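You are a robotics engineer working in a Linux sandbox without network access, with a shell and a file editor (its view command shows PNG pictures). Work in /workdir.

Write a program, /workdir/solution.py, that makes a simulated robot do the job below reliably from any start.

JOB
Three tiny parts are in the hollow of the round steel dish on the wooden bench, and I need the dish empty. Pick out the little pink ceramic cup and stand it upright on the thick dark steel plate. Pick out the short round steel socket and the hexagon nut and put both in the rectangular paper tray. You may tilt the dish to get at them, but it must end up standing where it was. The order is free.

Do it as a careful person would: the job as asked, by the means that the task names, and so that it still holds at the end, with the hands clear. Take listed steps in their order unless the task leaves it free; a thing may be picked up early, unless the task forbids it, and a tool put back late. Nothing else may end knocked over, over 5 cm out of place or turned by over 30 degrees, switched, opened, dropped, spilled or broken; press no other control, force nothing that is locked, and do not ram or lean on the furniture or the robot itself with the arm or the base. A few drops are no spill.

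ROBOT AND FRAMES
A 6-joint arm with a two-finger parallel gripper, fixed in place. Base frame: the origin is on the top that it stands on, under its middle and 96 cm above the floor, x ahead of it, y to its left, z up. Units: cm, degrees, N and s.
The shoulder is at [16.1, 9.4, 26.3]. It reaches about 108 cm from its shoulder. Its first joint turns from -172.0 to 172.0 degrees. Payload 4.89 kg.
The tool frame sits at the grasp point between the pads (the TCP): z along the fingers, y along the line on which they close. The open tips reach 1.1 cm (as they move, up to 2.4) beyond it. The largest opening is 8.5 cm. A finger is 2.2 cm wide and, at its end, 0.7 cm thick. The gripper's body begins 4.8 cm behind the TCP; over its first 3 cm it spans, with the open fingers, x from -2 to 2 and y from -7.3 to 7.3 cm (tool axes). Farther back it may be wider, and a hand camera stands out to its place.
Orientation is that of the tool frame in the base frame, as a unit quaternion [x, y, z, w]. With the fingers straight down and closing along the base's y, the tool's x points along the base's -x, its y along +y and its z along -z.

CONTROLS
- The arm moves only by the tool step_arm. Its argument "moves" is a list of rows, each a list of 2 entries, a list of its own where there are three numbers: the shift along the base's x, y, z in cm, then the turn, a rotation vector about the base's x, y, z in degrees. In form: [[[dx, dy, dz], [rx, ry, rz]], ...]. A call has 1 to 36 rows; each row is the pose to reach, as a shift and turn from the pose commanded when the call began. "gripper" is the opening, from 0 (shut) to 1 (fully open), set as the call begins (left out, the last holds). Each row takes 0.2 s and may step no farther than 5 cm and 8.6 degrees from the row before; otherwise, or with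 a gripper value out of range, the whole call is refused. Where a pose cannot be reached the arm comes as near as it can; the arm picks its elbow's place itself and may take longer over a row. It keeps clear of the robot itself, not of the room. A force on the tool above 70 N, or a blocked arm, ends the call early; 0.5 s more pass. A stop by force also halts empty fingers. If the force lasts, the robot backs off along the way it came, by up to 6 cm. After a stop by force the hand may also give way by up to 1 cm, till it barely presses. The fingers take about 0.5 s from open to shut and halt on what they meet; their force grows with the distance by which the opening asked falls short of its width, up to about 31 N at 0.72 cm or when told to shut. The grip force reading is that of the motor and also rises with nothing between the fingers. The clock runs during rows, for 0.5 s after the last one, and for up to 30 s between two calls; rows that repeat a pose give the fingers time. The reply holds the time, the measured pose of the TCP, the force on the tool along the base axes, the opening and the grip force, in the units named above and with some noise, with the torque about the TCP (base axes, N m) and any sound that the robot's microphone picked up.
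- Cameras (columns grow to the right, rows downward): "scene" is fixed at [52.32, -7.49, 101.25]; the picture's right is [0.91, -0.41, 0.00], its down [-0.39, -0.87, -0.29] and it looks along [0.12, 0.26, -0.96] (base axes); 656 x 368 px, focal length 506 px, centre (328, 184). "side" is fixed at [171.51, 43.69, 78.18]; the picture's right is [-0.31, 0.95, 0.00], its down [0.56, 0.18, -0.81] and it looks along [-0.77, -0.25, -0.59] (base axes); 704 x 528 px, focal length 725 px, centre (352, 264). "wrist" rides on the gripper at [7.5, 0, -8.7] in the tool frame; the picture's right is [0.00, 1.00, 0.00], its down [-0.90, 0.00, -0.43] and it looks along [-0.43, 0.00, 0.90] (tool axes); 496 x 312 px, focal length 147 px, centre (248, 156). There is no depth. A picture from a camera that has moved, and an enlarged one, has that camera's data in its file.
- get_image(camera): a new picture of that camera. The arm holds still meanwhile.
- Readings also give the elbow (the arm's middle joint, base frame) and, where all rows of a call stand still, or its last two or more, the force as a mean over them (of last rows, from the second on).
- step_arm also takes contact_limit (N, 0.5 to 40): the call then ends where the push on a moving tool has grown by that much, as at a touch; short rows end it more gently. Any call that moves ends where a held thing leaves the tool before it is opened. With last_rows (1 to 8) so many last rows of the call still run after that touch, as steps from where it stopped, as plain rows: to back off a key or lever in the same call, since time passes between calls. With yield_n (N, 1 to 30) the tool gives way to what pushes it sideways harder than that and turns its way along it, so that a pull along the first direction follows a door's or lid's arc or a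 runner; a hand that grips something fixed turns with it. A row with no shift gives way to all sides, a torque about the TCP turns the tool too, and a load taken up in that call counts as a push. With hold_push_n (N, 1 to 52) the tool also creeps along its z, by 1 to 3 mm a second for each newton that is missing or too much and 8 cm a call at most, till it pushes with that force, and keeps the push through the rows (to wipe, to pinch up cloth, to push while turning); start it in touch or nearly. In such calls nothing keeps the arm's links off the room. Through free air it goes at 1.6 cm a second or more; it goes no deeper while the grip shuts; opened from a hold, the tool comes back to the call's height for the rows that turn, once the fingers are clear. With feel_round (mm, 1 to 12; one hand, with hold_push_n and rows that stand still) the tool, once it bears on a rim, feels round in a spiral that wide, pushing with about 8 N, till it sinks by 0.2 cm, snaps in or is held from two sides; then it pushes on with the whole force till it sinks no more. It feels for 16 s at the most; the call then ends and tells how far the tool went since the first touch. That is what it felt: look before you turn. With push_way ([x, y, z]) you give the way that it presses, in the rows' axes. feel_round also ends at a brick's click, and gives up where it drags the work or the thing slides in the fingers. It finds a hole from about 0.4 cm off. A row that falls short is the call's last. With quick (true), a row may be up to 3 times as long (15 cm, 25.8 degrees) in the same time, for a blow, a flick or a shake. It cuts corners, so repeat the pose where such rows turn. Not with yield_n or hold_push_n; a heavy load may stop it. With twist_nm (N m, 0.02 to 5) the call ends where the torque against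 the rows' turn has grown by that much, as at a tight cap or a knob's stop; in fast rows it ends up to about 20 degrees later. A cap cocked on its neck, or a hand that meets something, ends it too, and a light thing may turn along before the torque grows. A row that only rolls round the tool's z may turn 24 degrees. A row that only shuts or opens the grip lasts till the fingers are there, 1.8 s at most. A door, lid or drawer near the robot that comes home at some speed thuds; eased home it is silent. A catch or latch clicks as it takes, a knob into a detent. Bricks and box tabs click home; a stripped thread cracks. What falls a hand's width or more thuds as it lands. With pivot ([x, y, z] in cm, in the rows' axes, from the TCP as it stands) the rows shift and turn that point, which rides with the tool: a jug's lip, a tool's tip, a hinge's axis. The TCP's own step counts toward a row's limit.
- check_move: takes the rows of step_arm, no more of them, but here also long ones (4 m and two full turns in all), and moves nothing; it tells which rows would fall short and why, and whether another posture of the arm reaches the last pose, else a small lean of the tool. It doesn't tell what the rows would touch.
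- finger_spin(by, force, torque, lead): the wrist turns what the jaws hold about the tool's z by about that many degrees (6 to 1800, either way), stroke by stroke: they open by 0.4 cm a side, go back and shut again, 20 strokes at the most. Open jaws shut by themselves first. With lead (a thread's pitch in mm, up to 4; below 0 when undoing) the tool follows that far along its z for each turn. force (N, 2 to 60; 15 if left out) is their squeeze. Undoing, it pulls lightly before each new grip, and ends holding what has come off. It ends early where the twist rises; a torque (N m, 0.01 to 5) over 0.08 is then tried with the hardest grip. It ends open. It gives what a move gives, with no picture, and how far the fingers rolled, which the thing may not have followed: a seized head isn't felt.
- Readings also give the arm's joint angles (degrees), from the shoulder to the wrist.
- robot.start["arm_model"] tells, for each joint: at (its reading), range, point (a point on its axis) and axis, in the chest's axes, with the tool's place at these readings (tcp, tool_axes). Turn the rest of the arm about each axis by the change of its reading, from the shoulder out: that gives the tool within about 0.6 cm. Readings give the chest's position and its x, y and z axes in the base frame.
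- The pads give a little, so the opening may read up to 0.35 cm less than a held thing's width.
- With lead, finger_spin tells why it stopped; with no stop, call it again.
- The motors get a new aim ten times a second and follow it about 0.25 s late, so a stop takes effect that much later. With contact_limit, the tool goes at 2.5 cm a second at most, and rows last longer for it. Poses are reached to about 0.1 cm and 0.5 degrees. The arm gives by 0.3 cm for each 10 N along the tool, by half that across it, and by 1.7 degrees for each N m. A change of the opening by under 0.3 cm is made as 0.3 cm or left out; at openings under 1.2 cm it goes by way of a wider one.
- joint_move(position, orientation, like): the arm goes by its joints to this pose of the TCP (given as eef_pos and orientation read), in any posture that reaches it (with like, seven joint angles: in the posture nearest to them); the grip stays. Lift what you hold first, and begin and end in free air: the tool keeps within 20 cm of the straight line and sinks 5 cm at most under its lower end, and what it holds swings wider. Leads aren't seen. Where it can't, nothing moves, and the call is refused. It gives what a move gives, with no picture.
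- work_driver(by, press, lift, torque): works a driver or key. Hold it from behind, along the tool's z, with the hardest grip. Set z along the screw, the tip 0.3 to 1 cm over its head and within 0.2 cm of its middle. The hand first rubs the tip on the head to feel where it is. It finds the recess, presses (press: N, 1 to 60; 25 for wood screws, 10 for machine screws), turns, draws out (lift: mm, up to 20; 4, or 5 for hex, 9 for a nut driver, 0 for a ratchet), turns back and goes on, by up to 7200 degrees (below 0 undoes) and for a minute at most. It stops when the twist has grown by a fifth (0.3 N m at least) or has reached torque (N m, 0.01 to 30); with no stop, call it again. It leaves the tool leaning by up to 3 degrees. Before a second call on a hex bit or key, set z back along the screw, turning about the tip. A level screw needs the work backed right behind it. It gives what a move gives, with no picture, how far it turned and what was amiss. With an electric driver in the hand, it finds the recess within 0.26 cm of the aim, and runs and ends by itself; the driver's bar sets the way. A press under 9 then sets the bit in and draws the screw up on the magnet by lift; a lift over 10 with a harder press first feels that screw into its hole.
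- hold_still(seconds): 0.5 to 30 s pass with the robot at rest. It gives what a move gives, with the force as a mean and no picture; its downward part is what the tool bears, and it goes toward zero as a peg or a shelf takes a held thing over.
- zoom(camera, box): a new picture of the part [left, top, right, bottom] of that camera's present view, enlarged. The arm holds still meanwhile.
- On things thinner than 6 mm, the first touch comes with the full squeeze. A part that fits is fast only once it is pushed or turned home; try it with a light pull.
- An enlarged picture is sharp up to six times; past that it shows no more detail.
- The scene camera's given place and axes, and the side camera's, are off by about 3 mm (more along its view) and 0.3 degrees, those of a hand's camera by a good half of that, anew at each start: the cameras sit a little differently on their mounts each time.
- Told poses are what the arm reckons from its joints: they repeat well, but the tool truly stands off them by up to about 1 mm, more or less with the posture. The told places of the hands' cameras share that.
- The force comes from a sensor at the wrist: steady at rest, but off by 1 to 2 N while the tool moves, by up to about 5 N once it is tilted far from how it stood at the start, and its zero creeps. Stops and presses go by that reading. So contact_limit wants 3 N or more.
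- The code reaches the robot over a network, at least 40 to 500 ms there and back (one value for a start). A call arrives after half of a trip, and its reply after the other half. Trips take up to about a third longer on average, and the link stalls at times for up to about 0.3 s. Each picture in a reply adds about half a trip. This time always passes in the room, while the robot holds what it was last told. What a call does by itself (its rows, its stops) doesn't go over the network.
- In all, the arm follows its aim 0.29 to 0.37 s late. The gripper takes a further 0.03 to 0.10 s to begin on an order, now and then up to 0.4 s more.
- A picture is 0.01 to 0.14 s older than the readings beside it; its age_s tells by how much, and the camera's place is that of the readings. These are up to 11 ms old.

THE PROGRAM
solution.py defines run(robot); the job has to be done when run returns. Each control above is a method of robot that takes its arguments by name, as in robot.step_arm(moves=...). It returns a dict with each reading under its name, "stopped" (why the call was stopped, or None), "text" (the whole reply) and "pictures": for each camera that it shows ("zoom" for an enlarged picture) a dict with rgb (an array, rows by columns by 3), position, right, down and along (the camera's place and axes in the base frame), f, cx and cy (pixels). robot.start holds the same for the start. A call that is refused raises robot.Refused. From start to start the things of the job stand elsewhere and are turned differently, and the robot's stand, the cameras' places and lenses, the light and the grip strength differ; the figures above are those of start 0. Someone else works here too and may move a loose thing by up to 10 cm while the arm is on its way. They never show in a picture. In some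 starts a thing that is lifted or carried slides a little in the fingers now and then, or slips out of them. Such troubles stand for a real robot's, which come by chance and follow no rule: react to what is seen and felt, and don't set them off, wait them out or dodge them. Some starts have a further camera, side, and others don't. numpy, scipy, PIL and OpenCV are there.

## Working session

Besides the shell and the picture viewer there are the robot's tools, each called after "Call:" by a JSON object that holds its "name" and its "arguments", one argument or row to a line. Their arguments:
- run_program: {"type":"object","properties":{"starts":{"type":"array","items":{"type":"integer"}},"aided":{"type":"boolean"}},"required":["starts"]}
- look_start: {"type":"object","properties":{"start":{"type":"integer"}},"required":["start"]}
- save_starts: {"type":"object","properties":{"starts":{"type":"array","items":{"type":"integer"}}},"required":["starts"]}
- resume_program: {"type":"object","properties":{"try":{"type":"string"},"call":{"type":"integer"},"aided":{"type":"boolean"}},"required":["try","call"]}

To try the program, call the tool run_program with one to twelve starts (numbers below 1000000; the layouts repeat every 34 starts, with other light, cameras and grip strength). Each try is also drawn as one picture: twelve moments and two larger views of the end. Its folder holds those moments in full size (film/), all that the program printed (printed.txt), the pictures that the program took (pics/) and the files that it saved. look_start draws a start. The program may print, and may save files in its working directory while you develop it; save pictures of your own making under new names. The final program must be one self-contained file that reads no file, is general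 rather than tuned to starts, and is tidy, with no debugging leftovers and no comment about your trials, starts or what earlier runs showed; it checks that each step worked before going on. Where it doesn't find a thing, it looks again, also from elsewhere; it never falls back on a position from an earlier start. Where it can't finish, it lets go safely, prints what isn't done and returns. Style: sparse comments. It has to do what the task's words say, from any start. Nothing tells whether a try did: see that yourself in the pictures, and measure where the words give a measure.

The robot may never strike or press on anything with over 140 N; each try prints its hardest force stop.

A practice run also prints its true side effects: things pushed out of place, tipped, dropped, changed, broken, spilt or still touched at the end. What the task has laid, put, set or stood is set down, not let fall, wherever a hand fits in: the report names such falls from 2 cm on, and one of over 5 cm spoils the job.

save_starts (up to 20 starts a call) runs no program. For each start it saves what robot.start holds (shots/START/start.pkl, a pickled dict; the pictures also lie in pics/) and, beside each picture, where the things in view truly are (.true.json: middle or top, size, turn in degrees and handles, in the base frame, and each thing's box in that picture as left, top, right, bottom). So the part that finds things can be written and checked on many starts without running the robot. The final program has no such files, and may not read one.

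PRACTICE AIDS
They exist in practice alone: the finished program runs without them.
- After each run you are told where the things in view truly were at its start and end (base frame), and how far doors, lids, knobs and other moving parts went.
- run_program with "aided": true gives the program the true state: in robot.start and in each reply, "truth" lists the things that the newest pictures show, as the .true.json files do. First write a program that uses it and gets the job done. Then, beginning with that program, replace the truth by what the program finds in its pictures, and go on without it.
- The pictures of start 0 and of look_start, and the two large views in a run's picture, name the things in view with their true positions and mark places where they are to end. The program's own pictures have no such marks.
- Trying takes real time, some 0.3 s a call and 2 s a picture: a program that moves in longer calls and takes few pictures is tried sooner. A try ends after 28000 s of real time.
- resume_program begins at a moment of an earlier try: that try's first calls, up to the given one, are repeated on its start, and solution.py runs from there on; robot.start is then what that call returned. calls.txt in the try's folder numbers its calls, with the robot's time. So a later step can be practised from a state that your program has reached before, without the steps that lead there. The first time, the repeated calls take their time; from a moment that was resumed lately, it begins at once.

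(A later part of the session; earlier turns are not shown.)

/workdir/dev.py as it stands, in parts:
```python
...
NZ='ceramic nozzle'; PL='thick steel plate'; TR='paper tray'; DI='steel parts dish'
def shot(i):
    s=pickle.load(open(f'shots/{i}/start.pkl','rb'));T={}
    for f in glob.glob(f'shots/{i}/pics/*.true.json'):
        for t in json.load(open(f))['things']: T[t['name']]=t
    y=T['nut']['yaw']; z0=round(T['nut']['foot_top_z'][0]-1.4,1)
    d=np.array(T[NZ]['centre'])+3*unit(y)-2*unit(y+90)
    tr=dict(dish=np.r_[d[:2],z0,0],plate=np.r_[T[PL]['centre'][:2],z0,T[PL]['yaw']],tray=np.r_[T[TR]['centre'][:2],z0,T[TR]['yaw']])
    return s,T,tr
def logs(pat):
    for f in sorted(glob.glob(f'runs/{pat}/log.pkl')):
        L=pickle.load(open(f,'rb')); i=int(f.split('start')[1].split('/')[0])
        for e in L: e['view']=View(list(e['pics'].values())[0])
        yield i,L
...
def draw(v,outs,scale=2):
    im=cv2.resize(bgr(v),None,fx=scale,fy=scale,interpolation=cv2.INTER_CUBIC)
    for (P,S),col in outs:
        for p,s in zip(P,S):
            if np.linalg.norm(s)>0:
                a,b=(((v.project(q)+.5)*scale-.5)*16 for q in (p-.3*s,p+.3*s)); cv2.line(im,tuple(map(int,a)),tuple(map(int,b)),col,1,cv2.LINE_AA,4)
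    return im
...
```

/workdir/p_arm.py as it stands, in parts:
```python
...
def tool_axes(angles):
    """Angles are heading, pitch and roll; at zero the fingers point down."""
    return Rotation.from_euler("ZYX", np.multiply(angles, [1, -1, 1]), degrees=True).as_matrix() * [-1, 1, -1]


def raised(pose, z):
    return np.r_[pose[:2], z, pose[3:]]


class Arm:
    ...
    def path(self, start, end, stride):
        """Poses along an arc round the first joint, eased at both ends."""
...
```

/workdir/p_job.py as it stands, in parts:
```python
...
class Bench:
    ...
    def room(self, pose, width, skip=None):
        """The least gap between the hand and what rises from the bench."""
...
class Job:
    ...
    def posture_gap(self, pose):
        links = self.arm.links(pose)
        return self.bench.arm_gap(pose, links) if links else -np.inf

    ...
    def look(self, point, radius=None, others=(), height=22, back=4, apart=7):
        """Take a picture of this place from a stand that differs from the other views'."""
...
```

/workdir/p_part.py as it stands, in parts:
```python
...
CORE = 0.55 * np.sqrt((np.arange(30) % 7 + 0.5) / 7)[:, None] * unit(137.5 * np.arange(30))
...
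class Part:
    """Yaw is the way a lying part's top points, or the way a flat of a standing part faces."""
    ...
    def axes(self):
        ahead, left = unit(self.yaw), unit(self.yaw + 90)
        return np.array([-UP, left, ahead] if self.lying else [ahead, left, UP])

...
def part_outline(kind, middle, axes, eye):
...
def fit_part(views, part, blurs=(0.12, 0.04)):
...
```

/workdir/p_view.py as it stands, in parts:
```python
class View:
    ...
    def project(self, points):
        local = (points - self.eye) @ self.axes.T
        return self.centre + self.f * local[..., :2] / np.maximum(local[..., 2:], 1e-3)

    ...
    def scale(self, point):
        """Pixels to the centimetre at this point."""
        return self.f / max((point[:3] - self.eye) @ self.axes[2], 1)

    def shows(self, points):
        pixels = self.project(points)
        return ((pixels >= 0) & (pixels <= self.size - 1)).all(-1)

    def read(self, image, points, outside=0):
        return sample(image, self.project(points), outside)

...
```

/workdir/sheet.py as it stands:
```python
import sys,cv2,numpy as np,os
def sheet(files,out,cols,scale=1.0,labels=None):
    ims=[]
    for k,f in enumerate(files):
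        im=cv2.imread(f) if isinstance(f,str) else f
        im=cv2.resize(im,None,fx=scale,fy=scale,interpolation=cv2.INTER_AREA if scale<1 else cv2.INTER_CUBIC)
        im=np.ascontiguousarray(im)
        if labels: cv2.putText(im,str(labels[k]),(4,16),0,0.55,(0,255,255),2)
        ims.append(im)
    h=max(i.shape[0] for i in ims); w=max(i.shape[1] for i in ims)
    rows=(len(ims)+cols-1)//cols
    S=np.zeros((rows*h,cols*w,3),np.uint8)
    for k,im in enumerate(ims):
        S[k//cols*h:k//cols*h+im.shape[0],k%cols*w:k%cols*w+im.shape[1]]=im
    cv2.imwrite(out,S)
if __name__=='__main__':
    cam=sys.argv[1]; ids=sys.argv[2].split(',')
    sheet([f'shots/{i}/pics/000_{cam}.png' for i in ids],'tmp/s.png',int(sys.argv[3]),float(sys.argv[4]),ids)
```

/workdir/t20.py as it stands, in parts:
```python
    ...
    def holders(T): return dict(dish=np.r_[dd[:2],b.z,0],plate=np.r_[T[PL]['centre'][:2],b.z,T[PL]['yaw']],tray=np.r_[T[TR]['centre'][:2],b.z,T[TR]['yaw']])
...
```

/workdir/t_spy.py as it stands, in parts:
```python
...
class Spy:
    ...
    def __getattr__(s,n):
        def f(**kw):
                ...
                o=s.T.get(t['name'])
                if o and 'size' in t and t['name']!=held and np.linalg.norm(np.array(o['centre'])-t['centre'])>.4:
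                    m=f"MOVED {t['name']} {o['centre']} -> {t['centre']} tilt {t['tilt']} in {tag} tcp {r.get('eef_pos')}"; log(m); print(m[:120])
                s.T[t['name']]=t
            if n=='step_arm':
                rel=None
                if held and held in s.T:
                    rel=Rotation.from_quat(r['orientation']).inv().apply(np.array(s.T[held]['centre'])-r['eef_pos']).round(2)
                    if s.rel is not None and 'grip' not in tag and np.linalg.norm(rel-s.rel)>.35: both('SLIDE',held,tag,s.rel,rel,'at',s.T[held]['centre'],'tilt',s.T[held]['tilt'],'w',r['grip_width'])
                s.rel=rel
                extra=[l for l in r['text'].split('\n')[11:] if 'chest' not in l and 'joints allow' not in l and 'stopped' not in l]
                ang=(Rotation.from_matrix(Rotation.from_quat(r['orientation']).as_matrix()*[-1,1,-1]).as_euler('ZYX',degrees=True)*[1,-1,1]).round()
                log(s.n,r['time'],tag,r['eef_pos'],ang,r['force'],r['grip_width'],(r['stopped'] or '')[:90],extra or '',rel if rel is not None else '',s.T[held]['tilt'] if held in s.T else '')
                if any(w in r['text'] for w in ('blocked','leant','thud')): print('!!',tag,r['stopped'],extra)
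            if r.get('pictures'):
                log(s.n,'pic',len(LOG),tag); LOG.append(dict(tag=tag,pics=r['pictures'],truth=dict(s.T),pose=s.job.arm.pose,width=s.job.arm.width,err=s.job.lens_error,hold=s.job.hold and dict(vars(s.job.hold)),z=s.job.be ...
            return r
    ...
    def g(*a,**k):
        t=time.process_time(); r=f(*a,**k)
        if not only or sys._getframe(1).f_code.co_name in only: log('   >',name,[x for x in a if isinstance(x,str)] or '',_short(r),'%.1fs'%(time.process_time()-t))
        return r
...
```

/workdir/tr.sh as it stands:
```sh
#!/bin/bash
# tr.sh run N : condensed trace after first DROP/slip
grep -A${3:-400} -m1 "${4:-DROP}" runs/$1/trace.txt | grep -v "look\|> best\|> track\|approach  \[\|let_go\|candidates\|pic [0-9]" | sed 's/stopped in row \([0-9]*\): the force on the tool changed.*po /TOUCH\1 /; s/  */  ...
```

```bash
cd /workdir && ./tr.sh 022_start335 60; echo; ./tr.sh 022_start340 45; grep -i "hardest\|drop\|fall" runs/022_start335/*.txt | grep -v trace | cut -c1-250 | head
```

```text
DROP ceramic nozzle 10 13
SLIDE ceramic nozzle put/approach [-0.05 0.01 0.47] [ 0.69 -0.79 8.54] at [54.0, -28.5, 2.1] tilt 90 w 0.0
37 65.0 put/approach [54.96, -28.15, 10.64] [-30. 0. 0.] [-0.1, 0.5, 0.5] 0.0 dropped [ 0.69 -0.79 8.54] 90
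 > inspect ['plate'] {'cup': 'cup(0.57 [ 53.91 -28.42 1.29] y277 L)'} 5.1s
46 77.3 pick/grip [54.08, -32.02, 14.4] [-30. -0. -0.] [0.1, 0.7, -0.2] 3.36 
48 83.7 pick/approach [53.94, -28.95, 10.59] [97. 40. 0.] [0.7, -0.2, 0.0] 3.36 
 > approach ['cup'] [53.97, -28.95, 4.09, 456.81, 40.0, 0.0] 0.6s
49 85.8 pick/close_in [53.96, -28.98, 7.34] [97. 40. -0.] [0.9, -0.2, 0.2] 3.36 
 > fit_part cup(0.43 [ 54.03 -28.6 1.29] y277 L) 0.2s
51 87.5 pick/close_in [53.99, -28.96, 6.52] [97. 40. -0.] [0.8, 0.0, 0.1] 3.36 stopped in row 3: the force on the tool changed by as much as was asked; the commanded pos 
 > inspect ['plate'] {'cup': 'cup(0.58 [ 53.9 -28.43 1.29] y277 L)'} 6.3s
61 107.2 pick/grip [57.82, -25.55, 14.37] [-30. 0. -0.] [-0.2, 0.2, -0.4] 3.32 
63 113.4 pick/approach [53.94, -28.91, 10.65] [97. 40. 0.] [0.5, -0.1, 0.3] 3.32 
 > approach ['cup'] [53.96, -28.96, 4.09, 456.7, 40.0, 0.0] 0.5s
64 115.6 pick/close_in [53.97, -29.04, 7.32] [96. 40. -0.] [0.5, -0.1, 0.5] 3.32 
 > fit_part cup(0.43 [ 54.03 -28.55 1.29] y277 L) 0.1s
MOVED measuring jug [64.0, -41.9, 7.3] -> [64.5, -42.2, 7.3] tilt 0 in pick/close_in tcp [54.0, -28.9, 5.52]
66 117.5 pick/close_in [54.0, -28.9, 5.52] [97. 40. -0.] [0.8, -0.1, -0.3] 3.32 stopped in row 4: the force on the tool changed by as much as was asked; the commanded pos 
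 > inspect ['dish'] {'nut': 'nut(0.43 [ 38.75 -14.7 1.49] y42 U)', 'socket': 'socket(0.32 [ 44.3 -16.1 1.49] y47 U)'} 5.8s
76 136.4 pick/grip [46.88, -11.58, 14.38] [-21. 0. 0.] [-0.2, 0.1, 0.1] 3.32 
78 138.4 pick/approach [44.25, -16.05, 10.58] [-23. -0. -0.] [-0.4, 0.8, 0.2] 3.32 
 > approach ['socket'] [44.3, -16.1, 4.2, 336.71, 0.0, 0.0] 0.3s
79 140.1 pick/close_in [44.31, -16.13, 8.42] [-23. 0. 0.] [-0.1, 0.4, 0.0] 3.32 
 > fit_part socket(0.48 [ 44.29 -16.09 1.49] y43 U) 0.1s
81 142.9 pick/close_in [44.31, -16.1, 4.23] [-23. -0. -0.] [-0.2, 0.2, 0.3] 3.32 
 > fit_part socket(0.45 [ 44.24 -16.06 1.49] y45 U) 0.1s
83 144.4 pick/grip [44.31, -16.1, 4.24] [-23. -0. -0.] [-0.3, 0.2, 0.6] 1.89 
84 146.4 pick/rise [44.33, -16.08, 10.47] [-23. -0. 0.] [-0.4, 0.0, -0.4] 1.89 [-0.08 0.01 1.37] 0
 > measure_hold 0.0 0.4s
87 152.2 put/approach [30.54, 9.7, 10.65] [-17. -7. -6.] [-0.6, 0.3, -0.1] 1.89 [-0.05 0.01 1.36] 9
 > measure_hold 0.0 0.3s
90 156.1 put/set_down [30.51, 9.75, 5.43] [-17. -6. -6.] [-0.3, 0.2, 0.1] 1.89 [-0.1 -0.03 1.44] 8
91 159.3 put/set_down/lower_and_open [30.54, 9.73, 3.34] [-17. -6. -6.] [-0.4, 0.2, 1.4] 1.89 TOUCH13 [-0.07 -0.02 1.45] 8
92 160.4 put/set_down/lower_and_open [30.54, 9.76, 3.4] [-17. -6. -6.] [0.1, 0.4, 0.0] 1.89 [-0.07 -0.05 1.41] 8
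93 161.7 put/set_down/lower_and_open/grip [30.55, 9.75, 3.4] [-17. -6. -6.] [-0.2, 0.4, 0.2] 3.04 [-0.01 -0.15 1.63] 0
94 163.7 put/set_down/withdraw/rise [30.51, 9.75, 10.64] [-17. -6. -6.] [-0.2, 0.4, 0.0] 3.04 
95 165.2 put/set_down/withdraw/grip [30.52, 9.75, 10.64] [-17. -6. -6.] [-0.3, 0.4, -0.3] 8.53 
 > inspect ['tray'] {'socket': 'socket(0.42 [30.31 9.51 0.49] y-5 U)'} 5.2s
 > inspect ['dish'] {'nut': 'nut(0.41 [ 38.76 -14.72 1.49] y45 U)'} 4.6s
108 186.3 pick/grip [44.06, -18.92, 14.38] [-21. -0. -0.] [0.3, 0.6, 0.1] 3.32 
110 189.2 pick/approach [38.75, -14.77, 10.66] [14. 0. -0.] [0.3, 0.1, 0.1] 3.32 
 > approach ['nut'] [38.76, -14.72, 4.07, 374.95, 0.0, 0.0] 0.5s
111 191.9 pick/close_in [38.76, -14.7, 6.19] [15. -0. -0.] [-0.2, -0.1, 0.3] 3.32 
 > fit_part nut(0.37 [ 38.67 -14.72 1.49] y43 U) 0.1s
113 193.8 pick/close_in [38.75, -14.69, 4.09] [15. 0. -0.] [-0.1, 0.7, -0.1] 3.32 
 > fit_part nut(0.27 [ 38.7 -14.71 1.49] y80 U) 0.1s
115 195.3 pick/grip [38.75, -14.69, 4.1] [15. 0. -0.] [-0.1, 0.2, 0.1] 1.6 
116 197.4 pick/rise [38.75, -14.69, 10.57] [15. 0. -0.] [-0.4, 0.1, -0.6] 1.6 [0.06 0. 2.27] 0
 > measure_hold . 0.0s
118 202.1 put/approach [27.81, 10.49, 10.53] [-17. -17. 2.] [0.6, -0.4, 0.3] 1.6 [-0.01 -0.03 2.23] 17
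 > measure_hold . 0.0s
120 205.7 put/set_down [27.85, 10.55, 5.4] [-17. -17. 1.] [0.0, 0.1, 0.2] 1.6 [0.02 0.01 2.31] 17
121 208.9 put/set_down/lower_and_open [27.88, 10.53, 3.2] [-17. -17. 1.] [0.7, -0.4, 1.0] 1.6 TOUCH13 [0.09 0.02 2.22] 17
122 210.0 put/set_down/lower_and_open [27.83, 10.54, 3.3] [-17. -17. 1.] [-0.2, 0.0, 0.1] 1.6 [0.01 0.02 2.3 ] 17
123 211.3 put/set_down/lower_and_open/grip [27.83, 10.54, 3.29] [-17. -17. 1.] [-0.1, -0.3, 0.2] 2.73 [-0.08 0.02 2.58] 0
124 213.6 put/set_down/withdraw/rise [27.77, 10.57, 10.62] [-17. -17. 1.] [0.3, -0.3, 0.4] 2.73 
125 215.1 put/set_down/withdraw/grip [27.78, 10.57, 10.62] [-17. -17. 1.] [0.2, 0.0, 0.2] 8.48 
 > inspect ['tray'] {'nut': 'nut(0.54 [27.21 10.81 0.49] y19 U)', 'socket': 'socket(0.42 [30.33 9.5 0.49] y1 U)'} 5.8s
 > inspect ['plate'] {'cup': 'cup(0.58 [ 53.9 -28.41 1.29] y277 L)'} 6.1s
138 239.2 pick/grip [54.02, -32.06, 14.38] [-30. -0. 0.] [0.1, 0.4, 0.3] 3.28 

DROP ceramic nozzle 7 10
SLIDE ceramic nozzle put/approach [0.08 0.03 0.83] [3.81 0.47 8.21] at [94.6, 21.8, -6.0] tilt 59 w 0.0
36 68.3 put/approach [97.25, 21.96, 2.66] [13. 8. -0.] [-0.4, -0.5, -0.6] 0.0 dropped [3.81 0.47 8.21] 59
 > inspect ['plate'] {} 5.1s
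 > inspect ['dish'] {'nut': 'nut(0.39 [81.01 17.05 -6.45] y29 U)', 'socket': 'socket(0.34 [85.98 19.96 -6.45] y26 U)'} 6.7s
 > new_spots [[93.43, 22.49, -7.85], [88.07, 31.58, -7.85], [111.32, 31.59, -7.85]] 0.2s
 > scan ['cup'] {'cup': 'cup(0.32 [94.49 21.95 -7.85] y152 L)'} 6.5s
69 111.0 pick/grip [91.12, 31.13, 7.94] [14. 10. -0.] [0.0, -1.2, -1.1] 3.33 
71 115.9 pick/approach [94.2, 22.14, 2.63] [-28. 22. 0.] [-0.4, 0.7, -0.5] 3.33 
 > approach ['cup'] [94.16, 22.13, -4.96, 331.9, 22.0, 0.0] 2.3s
72 118.7 pick/close_in [94.19, 22.16, -1.67] [-28. 22. 0.] [0.1, 0.4, 0.2] 3.33 
 > fit_part cup(0.23 [94.33 21.97 -7.85] y156 L) 0.2s
74 121.2 pick/close_in [94.08, 22.15, -4.54] [-28. 22. -0.] [-1.0, -0.4, 0.5] 3.33 stopped in row 6: the force on the tool changed by as much as was asked; the commanded pos 
 > new_spots [[93.41, 22.46, -7.85], [87.92, 31.58, -7.85], [111.06, 31.62, -7.85], [76.66, 31.72, -7.85]] 0.2s
 > scan ['cup'] {'cup': 'cup(0.33 [94.43 22.03 -7.85] y154 L)'} 7.0s
96 148.1 pick/grip [91.08, 31.13, 7.91] [14. 10. 0.] [0.1, -0.7, -1.0] 3.23 
98 153.1 pick/approach [94.11, 22.14, 2.71] [-26. 22. 0.] [-0.5, 0.7, -1.1] 3.23 
 > approach ['cup'] [94.09, 22.19, -4.96, 333.9, 22.0, 0.0] 2.3s
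99 155.8 pick/close_in [94.06, 22.23, -1.75] [-26. 22. -0.] [-0.7, 0.1, -0.2] 3.23 
 > fit_part cup(0.24 [94.35 21.99 -7.85] y156 L) 0.1s
101 158.3 pick/close_in [94.07, 22.2, -4.59] [-26. 22. -0.] [-0.6, -0.3, 0.6] 3.23 stopped in row 6: the force on the tool changed by as much as was asked; the commanded pos 
 > inspect ['dish'] {'nut': 'nut(0.43 [81.02 17.03 -6.45] y25 U)', 'socket': 'socket(0.34 [85.97 19.97 -6.45] y27 U)'} 5.2s
111 175.3 pick/grip [85.4, 24.64, 6.41] [15. -0. -0.] [-0.4, -0.8, -0.5] 3.33 
113 177.6 pick/approach [86.01, 19.94, 2.64] [17. -0. -0.] [0.1, 0.0, 0.2] 3.33 
 > approach ['socket'] [85.97, 19.97, -3.74, 376.63, 0.0, 0.0] 0.6s
114 179.4 pick/close_in [85.97, 19.98, 0.48] [17. -0. -0.] [-0.3, 0.3, 0.1] 3.33 
 > fit_part socket(0.47 [85.9 20. -6.45] y28 U) 0.1s
116 182.4 pick/close_in [85.95, 20.05, -3.76] [17. 0. 0.] [0.0, -0.6, 0.3] 3.33 
 > fit_part socket(0.46 [85.85 19.98 -6.45] y29 U) 0.1s
118 184.1 pick/grip [85.94, 20.05, -3.76] [17. 0. 0.] [-0.3, -0.4, 0.4] 1.84 
119 186.2 pick/rise [85.91, 20.04, 2.62] [17. 0. 0.] [-0.4, 0.3, -0.9] 1.84 [-0.01 0.05 1.42] 0
 > measure_hold 0.0 0.4s
122 191.8 put/approach [55.57, 14.06, 2.68] [55. -0. 0.] [0.4, -0.2, -0.9] 1.84 [-0.06 -0. 1.38] 0
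 > measure_hold 0.0 0.2s
125 196.1 put/set_down [55.59, 14.09, -2.64] [55. 0. -0.] [-0.2, -0.1, -0.3] 1.84 [-0.01 -0. 1.46] 0
126 199.3 put/set_down/lower_and_open [55.54, 14.1, -4.78] [55. 0. -0.] [-0.1, -0.6, 0.7] 1.84 TOUCH13 [-0.05 0.09 1.42] 0
127 200.5 put/set_down/lower_and_open [55.55, 14.08, -4.67] [55. 0. -0.] [-0.1, -0.5, -0.3] 1.84 [-0.06 0.11 1.43] 0
128 201.9 put/set_down/lower_and_open/grip [55.55, 14.08, -4.68] [55. 0. -0.] [-0.3, -0.5, 0.0] 2.96 [-0.12 0.03 1.52] 0
129 204.3 put/set_down/withdraw/rise [55.51, 14.02, 2.68] [55. 0. -0.] [0.2, -0.7, -0.9] 2.96 
130 206.2 put/set_down/withdraw/grip [55.51, 14.02, 2.68] [55. 0. -0.] [0.2, -0.2, -1.1] 8.51 
 > inspect ['tray'] {'socket': 'socket(0.43 [55.59 14.15 -7.45] y10 U)'} 5.7s
 > inspect ['dish'] {'nut': 'nut(0.43 [81.03 17.06 -6.45] y27 U)'} 4.4s
143 227.6 pick/grip [85.51, 24.67, 6.44] [14. 0. -0.] [-0.2, -0.4, -0.4] 3.33 
145 230.6 pick/approach [81.01, 17.02, 2.69] [57. 0. 0.] [-0.1, 0.5, -0.5] 3.33 
 > approach ['nut'] [81.03, 17.06, -3.86, 57.24, 0.0, 0.0] 0.4s
runs/022_start335/printed.txt:DROP ceramic nozzle 10 13
```

```bash
cd /workdir && ./tr.sh 022_start335 200 | tail -n +60 | head -60 | cut -c1-150
```

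```text
138 239.2 pick/grip [54.02, -32.06, 14.38] [-30. -0. 0.] [0.1, 0.4, 0.3] 3.28 
140 245.4 pick/approach [54.02, -28.96, 10.61] [97. 40. -0.] [0.9, -0.1, 0.4] 3.28 
 > approach ['cup'] [53.97, -28.94, 4.09, 456.91, 40.0, 0.0] 0.5s
141 247.6 pick/close_in [53.9, -28.92, 7.34] [96. 40. 0.] [1.1, 0.1, 0.1] 3.28 
 > fit_part cup(0.44 [ 54.02 -28.55 1.29] y277 L) 0.1s
143 250.0 pick/close_in [54.12, -28.93, 4.07] [97. 40. -0.] [0.8, 0.3, 0.3] 3.28 
 > fit_part cup(0.27 [ 54.05 -28.74 1.29] y277 L) 0.2s
145 251.5 pick/grip [54.12, -28.93, 4.07] [97. 40. -0.] [0.9, 0.2, 0.4] 1.76 
146 253.6 pick/rise [54.11, -28.94, 10.55] [97. 40. -0.] [1.1, -0.1, -0.1] 1.76 [ 0.92 -0.04 1.77] 90
 > measure_hold 0.0 0.3s
149 260.0 put/approach [52.44, -26.21, 10.66] [ -6. -50. -0.] [1.0, 0.1, 0.8] 1.76 [ 0.9 -0.07 1.78] 1
 > measure_hold 0.0 0.4s
156 269.2 put/approach [52.57, -25.97, 10.61] [ -5. -50. -0.] [1.1, 0.2, 1.2] 1.76 [ 0.88 -0. 1.84] 1
 > measure_hold 0.0 0.4s
163 278.0 put/approach [52.54, -26.0, 10.62] [ -5. -50. -0.] [0.9, -0.1, 1.1] 1.76 [0.86 0.03 1.83] 0
 > measure_hold 0.0 0.4s
170 287.2 put/approach [52.62, -26.01, 10.55] [ -4. -50. 0.] [0.9, -0.3, 1.6] 1.76 [ 0.95 -0.06 1.84] 0
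 > measure_hold 0.0 0.4s
177 296.2 put/approach [52.54, -25.92, 10.59] [ -5. -50. -0.] [0.7, 0.3, 1.1] 1.76 [ 0.8 -0.06 1.87] 0
 > measure_hold 0.0 0.4s
184 306.2 put/approach [41.39, -45.56, 10.58] [-53. -50. -1.] [1.1, 0.1, 0.4] 1.76 [0.82 0.02 1.87] 1
185 309.3 put/set_down [41.43, -45.52, 5.09] [-52. -50. -0.] [1.3, 0.0, 0.9] 1.76 [ 0.81 -0.04 1.87] 0
186 312.6 put/set_down/lower_and_open [41.44, -45.53, 2.91] [-52. -50. -0.] [0.7, -0.2, 1.3] 1.76 TOUCH13 [ 0.88 -0.05 1.83] 0
187 313.7 put/set_down/lower_and_open [41.43, -45.54, 2.99] [-52. -50. -0.] [0.9, -0.1, 0.6] 1.76 [ 0.9 -0.03 1.82] 0
188 314.9 put/set_down/lower_and_open/grip [41.43, -45.55, 2.97] [-52. -50. 0.] [1.1, 0.1, 0.5] 2.83 [0.79 0.05 1.84] 0
189 317.2 put/set_down/withdraw/rise [41.43, -45.58, 10.63] [-52. -50. 0.] [1.0, 0.1, 0.5] 2.88 
190 318.7 put/set_down/withdraw/grip [41.43, -45.57, 10.63] [-52. -50. 0.] [1.2, 0.0, 0.7] 8.53 
 > new_spots [[40.91, -43.96, 0.09], [44.17, -42.37, 0.09], [46.36, -45.97, 0.09], [40.27, -51.37, 0.09], [58.69, -59.8, 0.09]] 0.1s
 > scan ['cup'] {'cup': 'cup(0.53 [ 40.3 -43.95 0.09] y0 U)'} 6.7s
209 339.1 pick/grip [47.94, -38.24, 15.8] [-52. 10. 0.] [-0.3, 0.6, 0.0] 3.32 
211 342.4 pick/approach [40.27, -44.02, 10.58] [-50. -0. 0.] [0.4, 0.7, -0.2] 3.32 
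 > approach ['cup'] [40.3, -43.95, 2.91, 310.0, 0.0, 0.0] 1.5s
212 343.9 pick/close_in [40.32, -43.89, 9.03] [-50. -0. 0.] [-0.1, 0.5, 0.1] 3.32 
 > fit_part cup(0.53 [ 40.21 -43.92 0.09] y0 U) 0.1s
214 347.4 pick/close_in [40.3, -43.96, 2.89] [-50. -0. 0.] [0.0, 0.5, 0.4] 3.32 
 > fit_part cup(0.43 [ 40.14 -43.87 0.09] y0 U) 0.1s
216 348.8 pick/grip [40.29, -43.97, 2.89] [-50. 0. -0.] [-0.3, 0.3, 0.0] 1.76 
217 351.1 pick/rise [40.29, -43.97, 10.58] [-50. -0. -0.] [0.0, 0.4, -0.3] 1.76 [-0.03 -0.01 0.48] 1
 > measure_hold 0.0 0.4s
220 354.8 put/approach [55.0, -28.23, 10.56] [-30. 1. 0.] [0.0, 0.0, -0.1] 1.76 [0.02 0.02 0.46] 0
 > measure_hold 0.0 0.4s
223 358.9 put/set_down [55.03, -28.25, 6.22] [-30. 0. -0.] [0.3, 0.6, 0.0] 1.76 [0.05 0.03 0.52] 0
224 362.1 put/set_down/lower_and_open [55.03, -28.27, 4.09] [-30. 0. -0.] [-0.2, 0.5, 1.1] 1.76 TOUCH13 [ 0.01 -0.04 0.49] 1
225 363.2 put/set_down/lower_and_open [55.02, -28.24, 4.17] [-30. 0. -0.] [-0.1, 0.8, -0.1] 1.76 [0.04 0.03 0.47] 1
226 364.4 put/set_down/lower_and_open/grip [55.02, -28.24, 4.17] [-30. 0. -0.] [-0.4, 0.7, 0.3] 2.83 [-0.01 -0.06 0.57] 0
227 366.5 put/set_down/withdraw/rise [54.99, -28.23, 10.61] [-30. 0. -0.] [-0.2, 0.4, -0.1] 2.83 
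228 368.0 put/set_down/withdraw/grip [54.99, -28.23, 10.6] [-30. 0. -0.] [-0.3, 0.5, 0.0] 8.53 
 > inspect ['plate'] {'cup': 'cup(0.48 [ 54.9 -28.27 1.29] y0 U)'} 6.9s
 > inspect ['dish'] {} 7.8s
 > inspect ['plate'] {'cup': 'cup(0.46 [ 54.91 -28.27 1.29] y0 U)'} 5.9s
 > inspect ['tray'] {'nut': 'nut(0.54 [27.19 10.82 0.49] y18 U)', 'socket': 'socket(0.43 [30.31 9.51 0.49] y-2 U)'} 4.6s
```

```bash
cd /workdir && grep -B12 -A3 "no stand" runs/022_start331/trace.txt | head -5; grep -n "approach  None" runs/022_start331/trace.txt; ./tr.sh 022_start331 90 | grep -v "set_down\|socket\|nut" | cut -c1-150 | head -60
```

```text
147:   > approach  None 0.0s
311:   > approach  None 3.7s
DROP ceramic nozzle 7 11
SLIDE ceramic nozzle put/approach [0.05 0.07 0.4 ] [1.75 3.8 8.88] at [94.6, 14.0, -6.4] tilt 72 w 0.0
36 70.8 put/approach [96.75, 10.38, 2.47] [6. 0. 0.] [-0.1, -0.1, -0.4] 0.0 dropped [1.75 3.8 8.88] 72
 > inspect ['plate'] {} 6.5s
 > new_spots [[93.65, 14.02, -8.04], [99.45, 26.33, -8.04], [87.9, 26.54, -8.04], [110.88, 26.43, -8.04], [81.11, 31.1, -8.04]] 0.1s
 > scan ['cup'] {'cup': 'cup(0.35 [94.36 13.88 -8.04] y-9 L)'} 6.3s
63 110.7 pick/grip [92.15, 22.88, 7.7] [ 9. 10. 0.] [0.0, -0.3, 0.0] 3.32 
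65 115.0 pick/approach [93.42, 14.05, 2.44] [-9. 22. 0.] [-0.5, 0.6, 0.8] 3.32 
 > approach ['cup'] [93.4, 14.04, -5.15, -9.05, 22.0, 0.0] 2.0s
66 117.9 pick/close_in [93.4, 14.05, -1.94] [-9. 22. -0.] [-0.8, 0.5, 1.0] 3.32 
 > fit_part cup(0.21 [95.12 13.84 -8.04] y-6 L) 0.1s
68 121.0 pick/close_in [93.43, 14.13, -5.14] [-9. 22. -0.] [-0.7, 0.1, 0.8] 3.32 
 > fit_part cup(0.02 [94.61 13.83 -8.04] y1 L) 0.2s
 > new_spots [[93.69, 14.04, -8.04], [99.46, 26.43, -8.04], [87.88, 26.43, -8.04], [110.89, 26.36, -8.04], [81.5, 30.94, -8.04]] 0.2s
 > scan ['cup'] {'cup': 'cup(0.29 [94.39 13.85 -8.04] y176 L)'} 7.5s
91 153.6 pick/grip [92.15, 22.93, 7.75] [ 9. 10. 0.] [-0.2, 0.0, -0.1] 3.28 
93 157.3 pick/approach [93.45, 13.88, 2.44] [-4. 22. -0.] [-0.6, 0.9, 0.9] 3.28 
 > approach ['cup'] [93.42, 13.92, -5.15, 355.63, 22.0, 0.0] 1.4s
94 160.1 pick/close_in [93.38, 13.91, -1.87] [-5. 22. -0.] [-0.7, 0.4, 0.7] 3.28 
 > fit_part cup(0.20 [94.19 13.96 -8.04] y173 L) 0.2s
96 163.2 pick/close_in [93.43, 14.08, -5.17] [-5. 22. -0.] [-0.7, 0.4, 0.9] 3.28 
 > fit_part cup(0.09 [95.79 13.8 -8.04] y169 L) 0.1s
98 165.3 pick/grip [93.43, 14.08, -5.16] [-5. 22. -0.] [-0.4, 0.6, 1.1] 1.81 
99 167.9 pick/rise [93.45, 14.08, 2.4] [-5. 22. -0.] [-0.6, 0.5, 0.2] 1.81 [-0.61 0.11 1.54] 72
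 > measure_hold . 0.2s
 > approach None 0.0s
102 173.2 put/approach [63.81, 8.75, 2.45] [9. 0. 0.] [0.1, 0.1, -0.3] 1.76 [-0.6 0.05 1.55] 93
115 201.3 pick/grip [84.67, 19.39, 6.17] [11. 0. -0.] [0.0, -0.1, -0.5] 3.32 
117 203.9 pick/approach [84.99, 14.82, 2.52] [ 8. -0. -0.] [-0.1, 0.3, -0.4] 3.32 
118 206.0 pick/close_in [84.96, 14.82, 0.28] [9. 0. 0.] [-0.4, 0.0, -0.5] 3.32 
120 209.5 pick/close_in [84.93, 14.92, -3.9] [ 8. -0. -0.] [0.0, -0.1, -0.1] 3.32 
122 211.7 pick/grip [84.94, 14.92, -3.92] [ 8. -0. -0.] [-0.1, 0.0, 0.2] 1.83 
123 214.0 pick/rise [84.96, 14.92, 2.44] [ 8. -0. -0.] [0.1, -0.6, -0.9] 1.83 [-0.16 0.06 1.24] 0
 > measure_hold 0.0 0.4s
126 219.9 put/approach [59.84, 20.32, 2.48] [-55. -0. -0.] [-0.2, 0.2, -0.9] 1.83 [-0.06 0.04 1.28] 0
 > measure_hold 0.0 0.3s
130 224.2 put/approach [59.85, 20.81, 2.46] [-54. -0. 0.] [-0.3, -0.2, -0.6] 1.83 [-0.05 0.03 1.36] 0
 > measure_hold 0.0 0.3s
151 264.4 pick/grip [86.26, 11.72, 6.29] [11. -0. 0.] [-0.2, 0.4, -0.7] 3.32 
153 268.5 pick/approach [80.03, 11.97, 2.46] [62. 0. 0.] [-0.1, 0.0, -0.5] 3.32 
154 271.4 pick/close_in [79.99, 11.87, -1.91] [62. -0. -0.] [-0.4, -0.1, -0.1] 3.32 
156 274.0 pick/close_in [80.08, 11.96, -4.06] [61. 0. 0.] [-0.3, -0.2, 0.0] 3.32 
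158 276.1 pick/grip [80.07, 11.96, -4.05] [61. 0. 0.] [-0.2, -0.2, 0.1] 1.64 
159 278.5 pick/rise [80.09, 11.95, 2.45] [61. 0. 0.] [-0.1, -0.1, -0.8] 1.64 [-0.04 0.01 2.15] 0
 > measure_hold . 0.0s
161 284.5 put/approach [57.8, 23.49, 2.45] [-54. -0. 0.] [0.1, -0.3, -0.4] 1.64 [0.09 0.06 2.15] 0
 > measure_hold . 0.0s
 > new_spots [[64.23, 8.77, -8.04]] 0.1s
 > scan ['cup'] {'cup': 'cup(0.41 [64.21 8.82 -8.04] y184 L)'} 7.9s
193 338.5 pick/grip [62.71, 17.63, 7.68] [ 9. 10. 0.] [0.1, -0.2, -0.2] 3.36 
195 342.6 pick/approach [65.61, 8.92, 2.48] [ 4. 46. 0.] [-1.4, 1.2, 1.1] 3.36 
 > approach ['cup'] [63.58, 8.78, -5.32, 364.0, 46.0, 0.0] 1.3s
196 345.6 pick/close_in [65.62, 8.92, -2.06] [ 4. 46. -0.] [-1.0, 1.1, 1.4] 3.36 
 > fit_part cup(0.16 [64.51 8.87 -8.04] y183 L) 0.2s
198 348.9 pick/close_in [65.54, 8.93, -5.35] [ 4. 46. -0.] [-1.0, 1.1, 1.4] 3.36 
 > fit_part cup(0.15 [63.76 8.6 -8.04] y183 L) 0.2s
200 351.6 pick/close_in [63.55, 8.64, -5.36] [ 4. 46. 0.] [-0.4, 1.0, 0.7] 3.36 
201 353.2 pick/grip [63.55, 8.64, -5.36] [ 4. 46. 0.] [-0.5, 1.0, 0.8] 1.81 
202 355.5 pick [65.59, 8.78, -5.02] [ 4. 46. 0.] [-1.2, 1.0, 1.0] 1.81 [0.63 0.06 1.76] 90
203 358.1 pick/rise [65.55, 8.78, 2.47] [ 4. 46. 0.] [-0.6, 1.4, 0.4] 1.81 [0.67 0.05 1.85] 90
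```

```bash
cd /workdir && sed -n '/^149 /,/^184 /p' runs/022_start335/trace.txt | grep "best\|track\|pic" | cut -c1-100 | head -24; sed -n 300,330p runs/022_start331/trace.txt | cut -c1-140
```

```text
150 pic 39 put/measure_hold
   > best  [0.34, [-0.09, 0.15, 0.09]] 0.3s
151 pic 40 put
   > best  [0.17, [52.89, -26.98, 0.09, 60.69]] 0.0s
   > track ['plate'] inf 0.8s
154 pic 41 put/refind/look
   > best  [0.73, [52.86, -26.99, 0.09, 60.76]] 0.0s
   > track ['plate'] 0.25 0.6s
157 pic 42 put/measure_hold
   > best  [0.34, [-0.03, 0.17, 0.0]] 0.3s
158 pic 43 put
   > best  [0.21, [52.88, -26.96, 0.09, 61.16]] 0.0s
   > track ['plate'] inf 0.6s
161 pic 44 put/refind/look
   > best  [0.74, [52.84, -27.03, 0.09, 60.97]] 0.0s
   > track ['plate'] 0.06 0.5s
164 pic 45 put/measure_hold
   > best  [0.39, [-0.0, 0.16, -0.0]] 0.3s
165 pic 46 put
   > best  [0.2, [52.82, -26.9, 0.09, 61.05]] 0.0s
   > track ['plate'] inf 0.7s
168 pic 47 put/refind/look
   > best  [0.74, [52.86, -26.99, 0.09, 61.06]] 0.0s
   > track ['plate'] 0.05 0.7s
204 pic 57 pick/measure_hold
   > best  [0.09, [-0.09, 0.01, 1.14]] 0.3s
   > measure_hold  . 0.4s
206 365.6 put/approach [94.92, 6.57, 2.4] [ 93. -44.  -0.] [-0.5, 0.3, -0.5] 1.81   [0.78 0.02 1.6 ] 179
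   > approach  [94.89, 6.58, -3.86, 93.08, -44.31, 0.0] 0.6s
207 pic 58 put/measure_hold
   > best  [0.12, [-0.37, 0.08, 1.58]] 0.3s
   > measure_hold  . 0.4s
208 pic 59 put
   > best  [0.19, [99.29, 9.41, -8.04, 72.68]] 0.0s
   > track ['plate'] inf 0.9s
   > approach  None 3.7s
210 378.3 let_go/approach [63.52, 8.67, 2.56] [ 4. 46.  0.] [-1.1, 1.0, 0.9] 1.76   [0.71 0.07 1.79] 90
   > approach  [63.55, 8.64, -5.36, 4.19, 45.69, 0.1] 0.0s
211 385.0 let_go/lower_and_open [63.54, 8.7, -3.11] [ 4. 46.  0.] [-1.1, 1.0, 1.2] 1.76   [0.68 0.03 1.87] 90
212 388.2 let_go/lower_and_open [63.54, 8.59, -5.35] [ 4. 46.  0.] [-0.5, 1.2, 1.9] 1.76 stopped in row 12: the force on the tool changed by
213 389.5 let_go/lower_and_open [63.55, 8.62, -5.28] [ 4. 46.  0.] [-0.9, 1.2, 1.1] 1.76   [0.64 0.01 1.81] 90
214 391.1 let_go/lower_and_open/grip [63.55, 8.62, -5.28] [ 4. 46.  0.] [-0.8, 1.0, 1.2] 2.88   [0.71 0.01 1.88] 90
215 393.6 let_go/withdraw/rise [63.5, 8.6, 2.46] [ 4. 46.  0.] [-1.1, 1.2, 0.8] 2.88    
216 395.3 let_go/withdraw/grip [63.51, 8.6, 2.46] [ 4. 46.  0.] [-1.2, 1.3, 0.6] 8.53    
218 399.7 locate/scan/look_round/look/approach [67.12, 13.11, 12.33] [ 8. -0.  0.] [-0.2, -0.1, -0.7] 8.53    
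   > approach  [67.09, 13.12, 12.26, 8.45, 0.0, 0.0] 0.3s
219 pic 60 locate/scan/look_round/look
221 403.4 locate/scan/look_round/look/approach [68.98, 0.3, 12.25] [ 8. -0.  0.] [-0.2, 0.3, -1.0] 8.53    
   > approach  [69.0, 0.26, 12.26, 8.45, 0.0, 0.0] 0.2s
222 pic 61 locate/scan/look_round/look
224 406.8 locate/scan/look_round/look/approach [59.77, 3.94, 13.72] [ 8. 10.  0.] [-0.1, 0.1, -0.2] 8.53    
   > approach  [59.76, 3.94, 13.7, 8.45, 10.0, 0.0] 0.2s
225 pic 62 locate/scan/look_round/look
   > new_spots  [[64.18, 8.63, -8.04], [74.96, 25.99, -8.04]] 0.2s
227 410.9 locate/scan/look_round/look/approach [68.21, 5.25, 6.24] [ 8. -0. -0.] [-0.3, -0.1, -0.6] 8.53    
```

```bash
cd /workdir && cat > mock.py <<'E'
exec(open('dev.py').read())
class Refused(Exception): pass
class Mock:
    Refused=Refused
    def __init__(s,i=0): s.start=shot(i)[0]
    def check_move(s,moves): return dict(text='ok')
def mockjob(pose,width,z,holders,jug,walls,i=0):
    j=Job(Mock(i)); b=j.bench; b.z=z; b.holders={k:np.array(v,float) for k,v in holders.items()}; b.jug=None if jug is None else np.array(jug,float); b.walls=[(np.array(n,float),o) for n,o in walls]
    def put(p,w=None):
        j.arm.state=dict(eef_pos=list(p[:3]),orientation=Rotation.from_matrix(tool_axes(p[3:])).as_quat(),grip_width=w or j.arm.state['grip_width'],text='',stopped=None)
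    put(np.array(pose,float),width); j.go=lambda p,*a,**k:(put(p),print('go',p.round(1))); j.picture=lambda *a:None
    return j
E
cat > t35.py <<'E'
exec(open('mock.py').read())
j=mockjob([94.92,6.57,2.4,93,-44,0],1.8,-8.04,dict(dish=[82,14.8,-8.04,0],tray=[58.8,22,-8.04,35],plate=[99.2,9.6,-8.04,72]),[118.4,10.4,-8.04],[([0,-1,0],28.6)])
print(j.posture_gap(j.arm.pose),j.bench.room(j.arm.pose,1.8))
for z in (2.4,5,8,12,18): print(z,j.posture_gap(raised(j.arm.pose,z)))
w=j.way_to
def spy(g):
    r=w(g); print('way',g.round(0),r is not None); return r
j.way_to=spy
try: j.look(j.bench.holders['plate'],height=28)
except Exception as e: print(e)
E
python t35.py | head -24; python - <<'E'
import os; os.chdir('/workdir')
exec(open('dev.py').read())
for i,L in logs('022_start331'):
    for k in (51,52,53,54,55,56,57): print(k,L[k]['tag'],L[k]['truth'][NZ])
E
```

```text
15.197204395143952 3.3852547281102923
2.4 15.197204395143952
5 16.88488047539283
8 19.0242844614115
12 22.11906259678481
18 26.356740941664746
way [100.   6.  14.   6.  10.   0.] False
way [99. 14. 14.  6. 10.  0.] False
way [99.  7. 14.  6. 10. 12.] False
way [100.   4.  14.   6.  10. -12.] False
way [ 99.  12.  14.   6.  10. -12.] False
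way [98. 15. 14.  6. 10. 12.] False
way [99. 10. 14.  6. 10.  0.] False
way [99.  9. 14.  6. 10. 24.] False
way [ 99.  10.  14.   6.  10. -24.] False
way [95.  5. 14.  6. 10.  0.] False
way [100.   6.  19.   6.  10.   0.] False
way [94. 13. 14.  6. 10.  0.] False
way [100.   1.  14.   6.  10.   0.] False
way [99. 14. 19.  6. 10.  0.] False
way [98. 19. 14.  6. 10.  0.] False
way [ 99.   8.  14.   6.  10. -12.] False
way [99. 11. 14.  6. 10. 12.] False
way [96.  5. 15.  6. 20.  0.] False
51 locate/scan/look_round/look {'name': 'ceramic nozzle', 'centre': [64.4, 8.9, -7.1], 'size': [1.8, 1.8, 4.7], 'yaw': -81.0, 'tilt': 90, 'foot_top_z': [-8.3, -5.8]}
52 locate/scan/look_round/look {'name': 'ceramic nozzle', 'centre': [64.4, 8.9, -7.1], 'size': [1.8, 1.8, 4.7], 'yaw': -81.0, 'tilt': 90, 'foot_top_z': [-8.3, -5.8]}
53 locate/scan/look_round/look {'name': 'ceramic nozzle', 'centre': [64.4, 8.9, -7.1], 'size': [1.8, 1.8, 4.7], 'yaw': -81.0, 'tilt': 90, 'foot_top_z': [-8.3, -5.8]}
54 locate/scan/look_round/look {'name': 'ceramic nozzle', 'centre': [64.4, 8.9, -7.1], 'size': [1.8, 1.8, 4.7], 'yaw': -81.0, 'tilt': 90, 'foot_top_z': [-8.3, -5.8]}
55 pick/close_in {'name': 'ceramic nozzle', 'centre': [64.4, 8.9, -7.1], 'size': [1.8, 1.8, 4.7], 'yaw': -81.0, 'tilt': 90, 'foot_top_z': [-8.3, -5.8]}
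56 pick/close_in {'name': 'ceramic nozzle', 'centre': [64.4, 8.9, -7.1], 'size': [1.8, 1.8, 4.7], 'yaw': -81.0, 'tilt': 90, 'foot_top_z': [-8.3, -5.8]}
57 pick/measure_hold {'name': 'ceramic nozzle', 'centre': [66.4, 8.9, 0.7], 'size': [1.8, 1.8, 4.7], 'yaw': -84.0, 'tilt': 90, 'foot_top_z': [-0.5, 2.0]}
```

```bash
cd /workdir && cat >> t35.py <<'E'
print('----')
g=np.array([100,6,14.3,6,10,0.])
for p in j.arm.path(raised(j.arm.pose,12),g,3): print(p.round(0),round(j.bench.room(p,1.8),1),round(j.posture_gap(p),1))
E
python t35.py | sed -n '/----/,$p'; cat > t36.py <<'E'
exec(open('dev.py').read())
ims=[]
for i,L in logs('022_start331'):
    for k in (52,53,54,55,56,57):
        e=L[k]; v=e['view']; v.eye+=tool_axes(e['pose'][3:])@e['err']; c=np.array(e['truth'][NZ]['centre'])
        p=Part('cup',np.array([64.21,8.82,-8.04]),184,True)
        im=draw(v,[(part_outline('cup',p.middle,p.axes,v.eye),(0,255,0))] if k<57 else [],2); u=((v.project(c)+.5)*2).astype(int); h=int(2*3.6*v.scale(c))
        im=np.pad(im,((h,h),(h,h),(0,0)))[u[1]:u[1]+2*h,u[0]:u[0]+2*h]; ims.append(cv2.resize(im,(400,400)))
    vs=[L[k]['view'] for k in (52,53,54)]
    for y in (184,4): print(fit_part(vs,Part('cup',np.array([64.21,8.82,-8.04]),y,True)))
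cv2.imwrite('tmp/a.png',np.vstack([np.hstack(ims[:3]),np.hstack(ims[3:])]))
E
python t36.py
```

```text
----
[ 95.   7.  12.  90. -42.   0.] 4.8 -inf
[ 95.   7.  12.  86. -40.   0.] 4.8 -inf
[ 96.   7.  12.  82. -37.   0.] 4.7 -inf
[ 96.   6.  12.  78. -35.   0.] 4.7 -inf
[ 96.   6.  13.  74. -32.   0.] 4.6 -inf
[ 96.   6.  13.  69. -29.   0.] 4.5 -inf
[ 97.   6.  13.  64. -26.   0.] 4.5 -inf
[ 97.   6.  13.  58. -22.   0.] 4.5 -inf
[ 97.   6.  13.  52. -19.   0.] 4.4 -inf
[ 98.   6.  13.  47. -15.   0.] 4.3 -inf
[ 98.   6.  13.  41. -12.   0.] 4.5 -inf
[98.  6. 14. 35. -8.  0.] 4.6 -inf
[99.  6. 14. 30. -5.  0.] 4.8 -inf
[99.  6. 14. 25. -2.  0.] 5.0 -inf
[99.  6. 14. 21.  1.  0.] 5.1 -inf
[99.  6. 14. 17.  3.  0.] 5.2 -inf
[100.   6.  14.  13.   6.   0.] 5.3 -inf
[100.   6.  14.   9.   8.   0.] 5.3 15.0
[100.   6.  14.   6.  10.   0.] 5.4 15.1
Part(kind='cup', foot=array([64.22391649,  8.82236364, -8.04      ]), yaw=np.float64(183.97404241636832), lying=True, score=np.float64(0.41097797893700966))
Part(kind='cup', foot=array([64.17782399,  8.8914936 , -8.04      ]), yaw=np.float64(9.320915649559545), lying=True, score=np.float64(0.49568424427303637))
```

View /workdir/tmp/a.png

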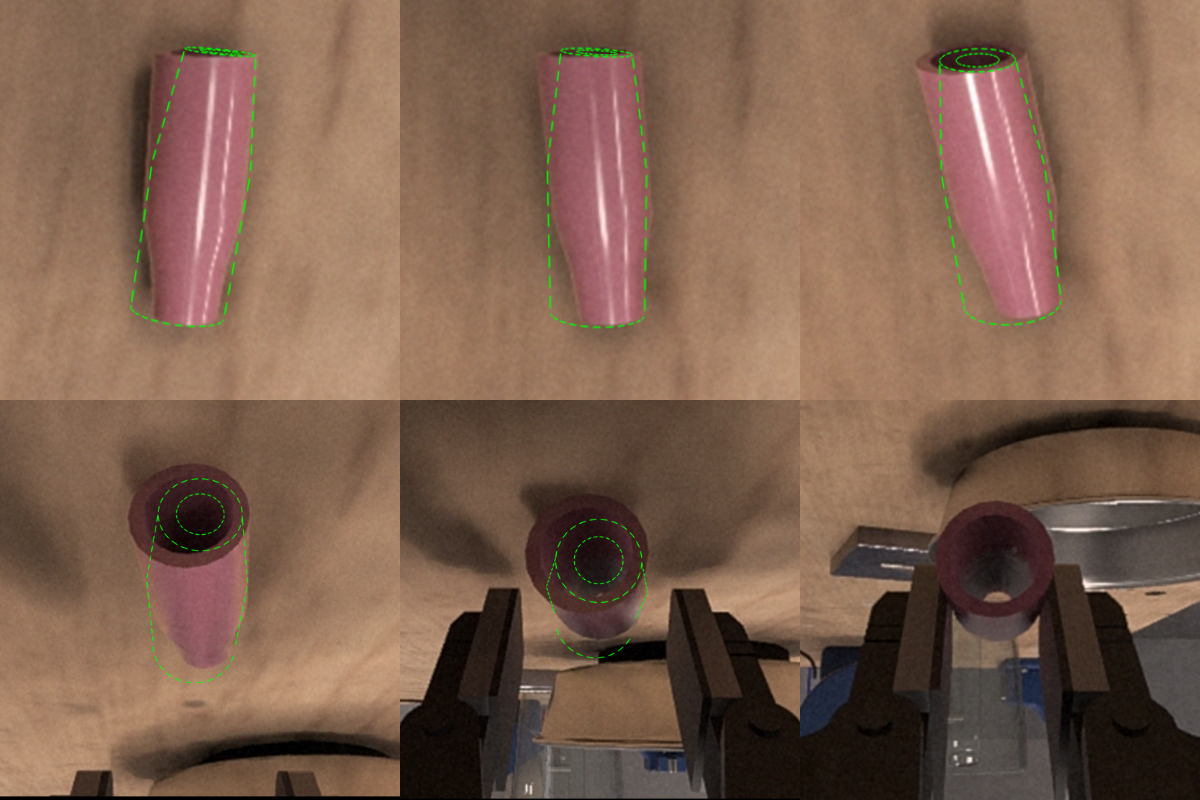

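```bash
cd /workdir && cat > t37.py <<'E'
# collect lying-cup view groups
exec(open('dev.py').read())
G=[]
for pat in ('01[2-9]_*','02*'):
  for i,L in logs(pat):
    k=0
    while k<len(L):
        e=L[k]; t=e['truth'].get(NZ)
        if t and 80<t['tilt']<100 and not e['hold'] and ('zoom' in e['pics']) and ('look' in e['tag'] or 'close_in' in e['tag']):
            v=e['view']; c=np.array(t['centre'])
            v.eye+=tool_axes(e['pose'][3:])@e['err']
            if v.shows(c) and v.scale(c)>12 and v.read(v.pink,c+CORE*.5).mean()>.3:
                if not G or G[-1]['i']!=(pat,i) or G[-1]['k']!=k-1 or G[-1]['tag']!=e['tag'] or len(G[-1]['views'])==3 or np.linalg.norm(G[-1]['c']-c)>.3: G.append(dict(i=(pat,i),tag=e['tag'],c=c,views=[],z=e['z']))
                G[-1]['k']=k; v.fields={}; G[-1]['views'].append(dict(rgb=v.rgb.astype(np.uint8),position=v.eye,right=v.axes[0],down=v.axes[1],along=v.axes[2],f=v.f,cx=v.centre[0]+.5,cy=v.centre[1]+.5))
        k+=1
pickle.dump(G,open('tmp/lying.pkl','wb')); print(len(G),sum('close_in' in g['tag'] for g in G))
E
time python t37.py
```

```text
78 27
real	0m9.046s
user	0m4.007s
sys	0m3.918s
```

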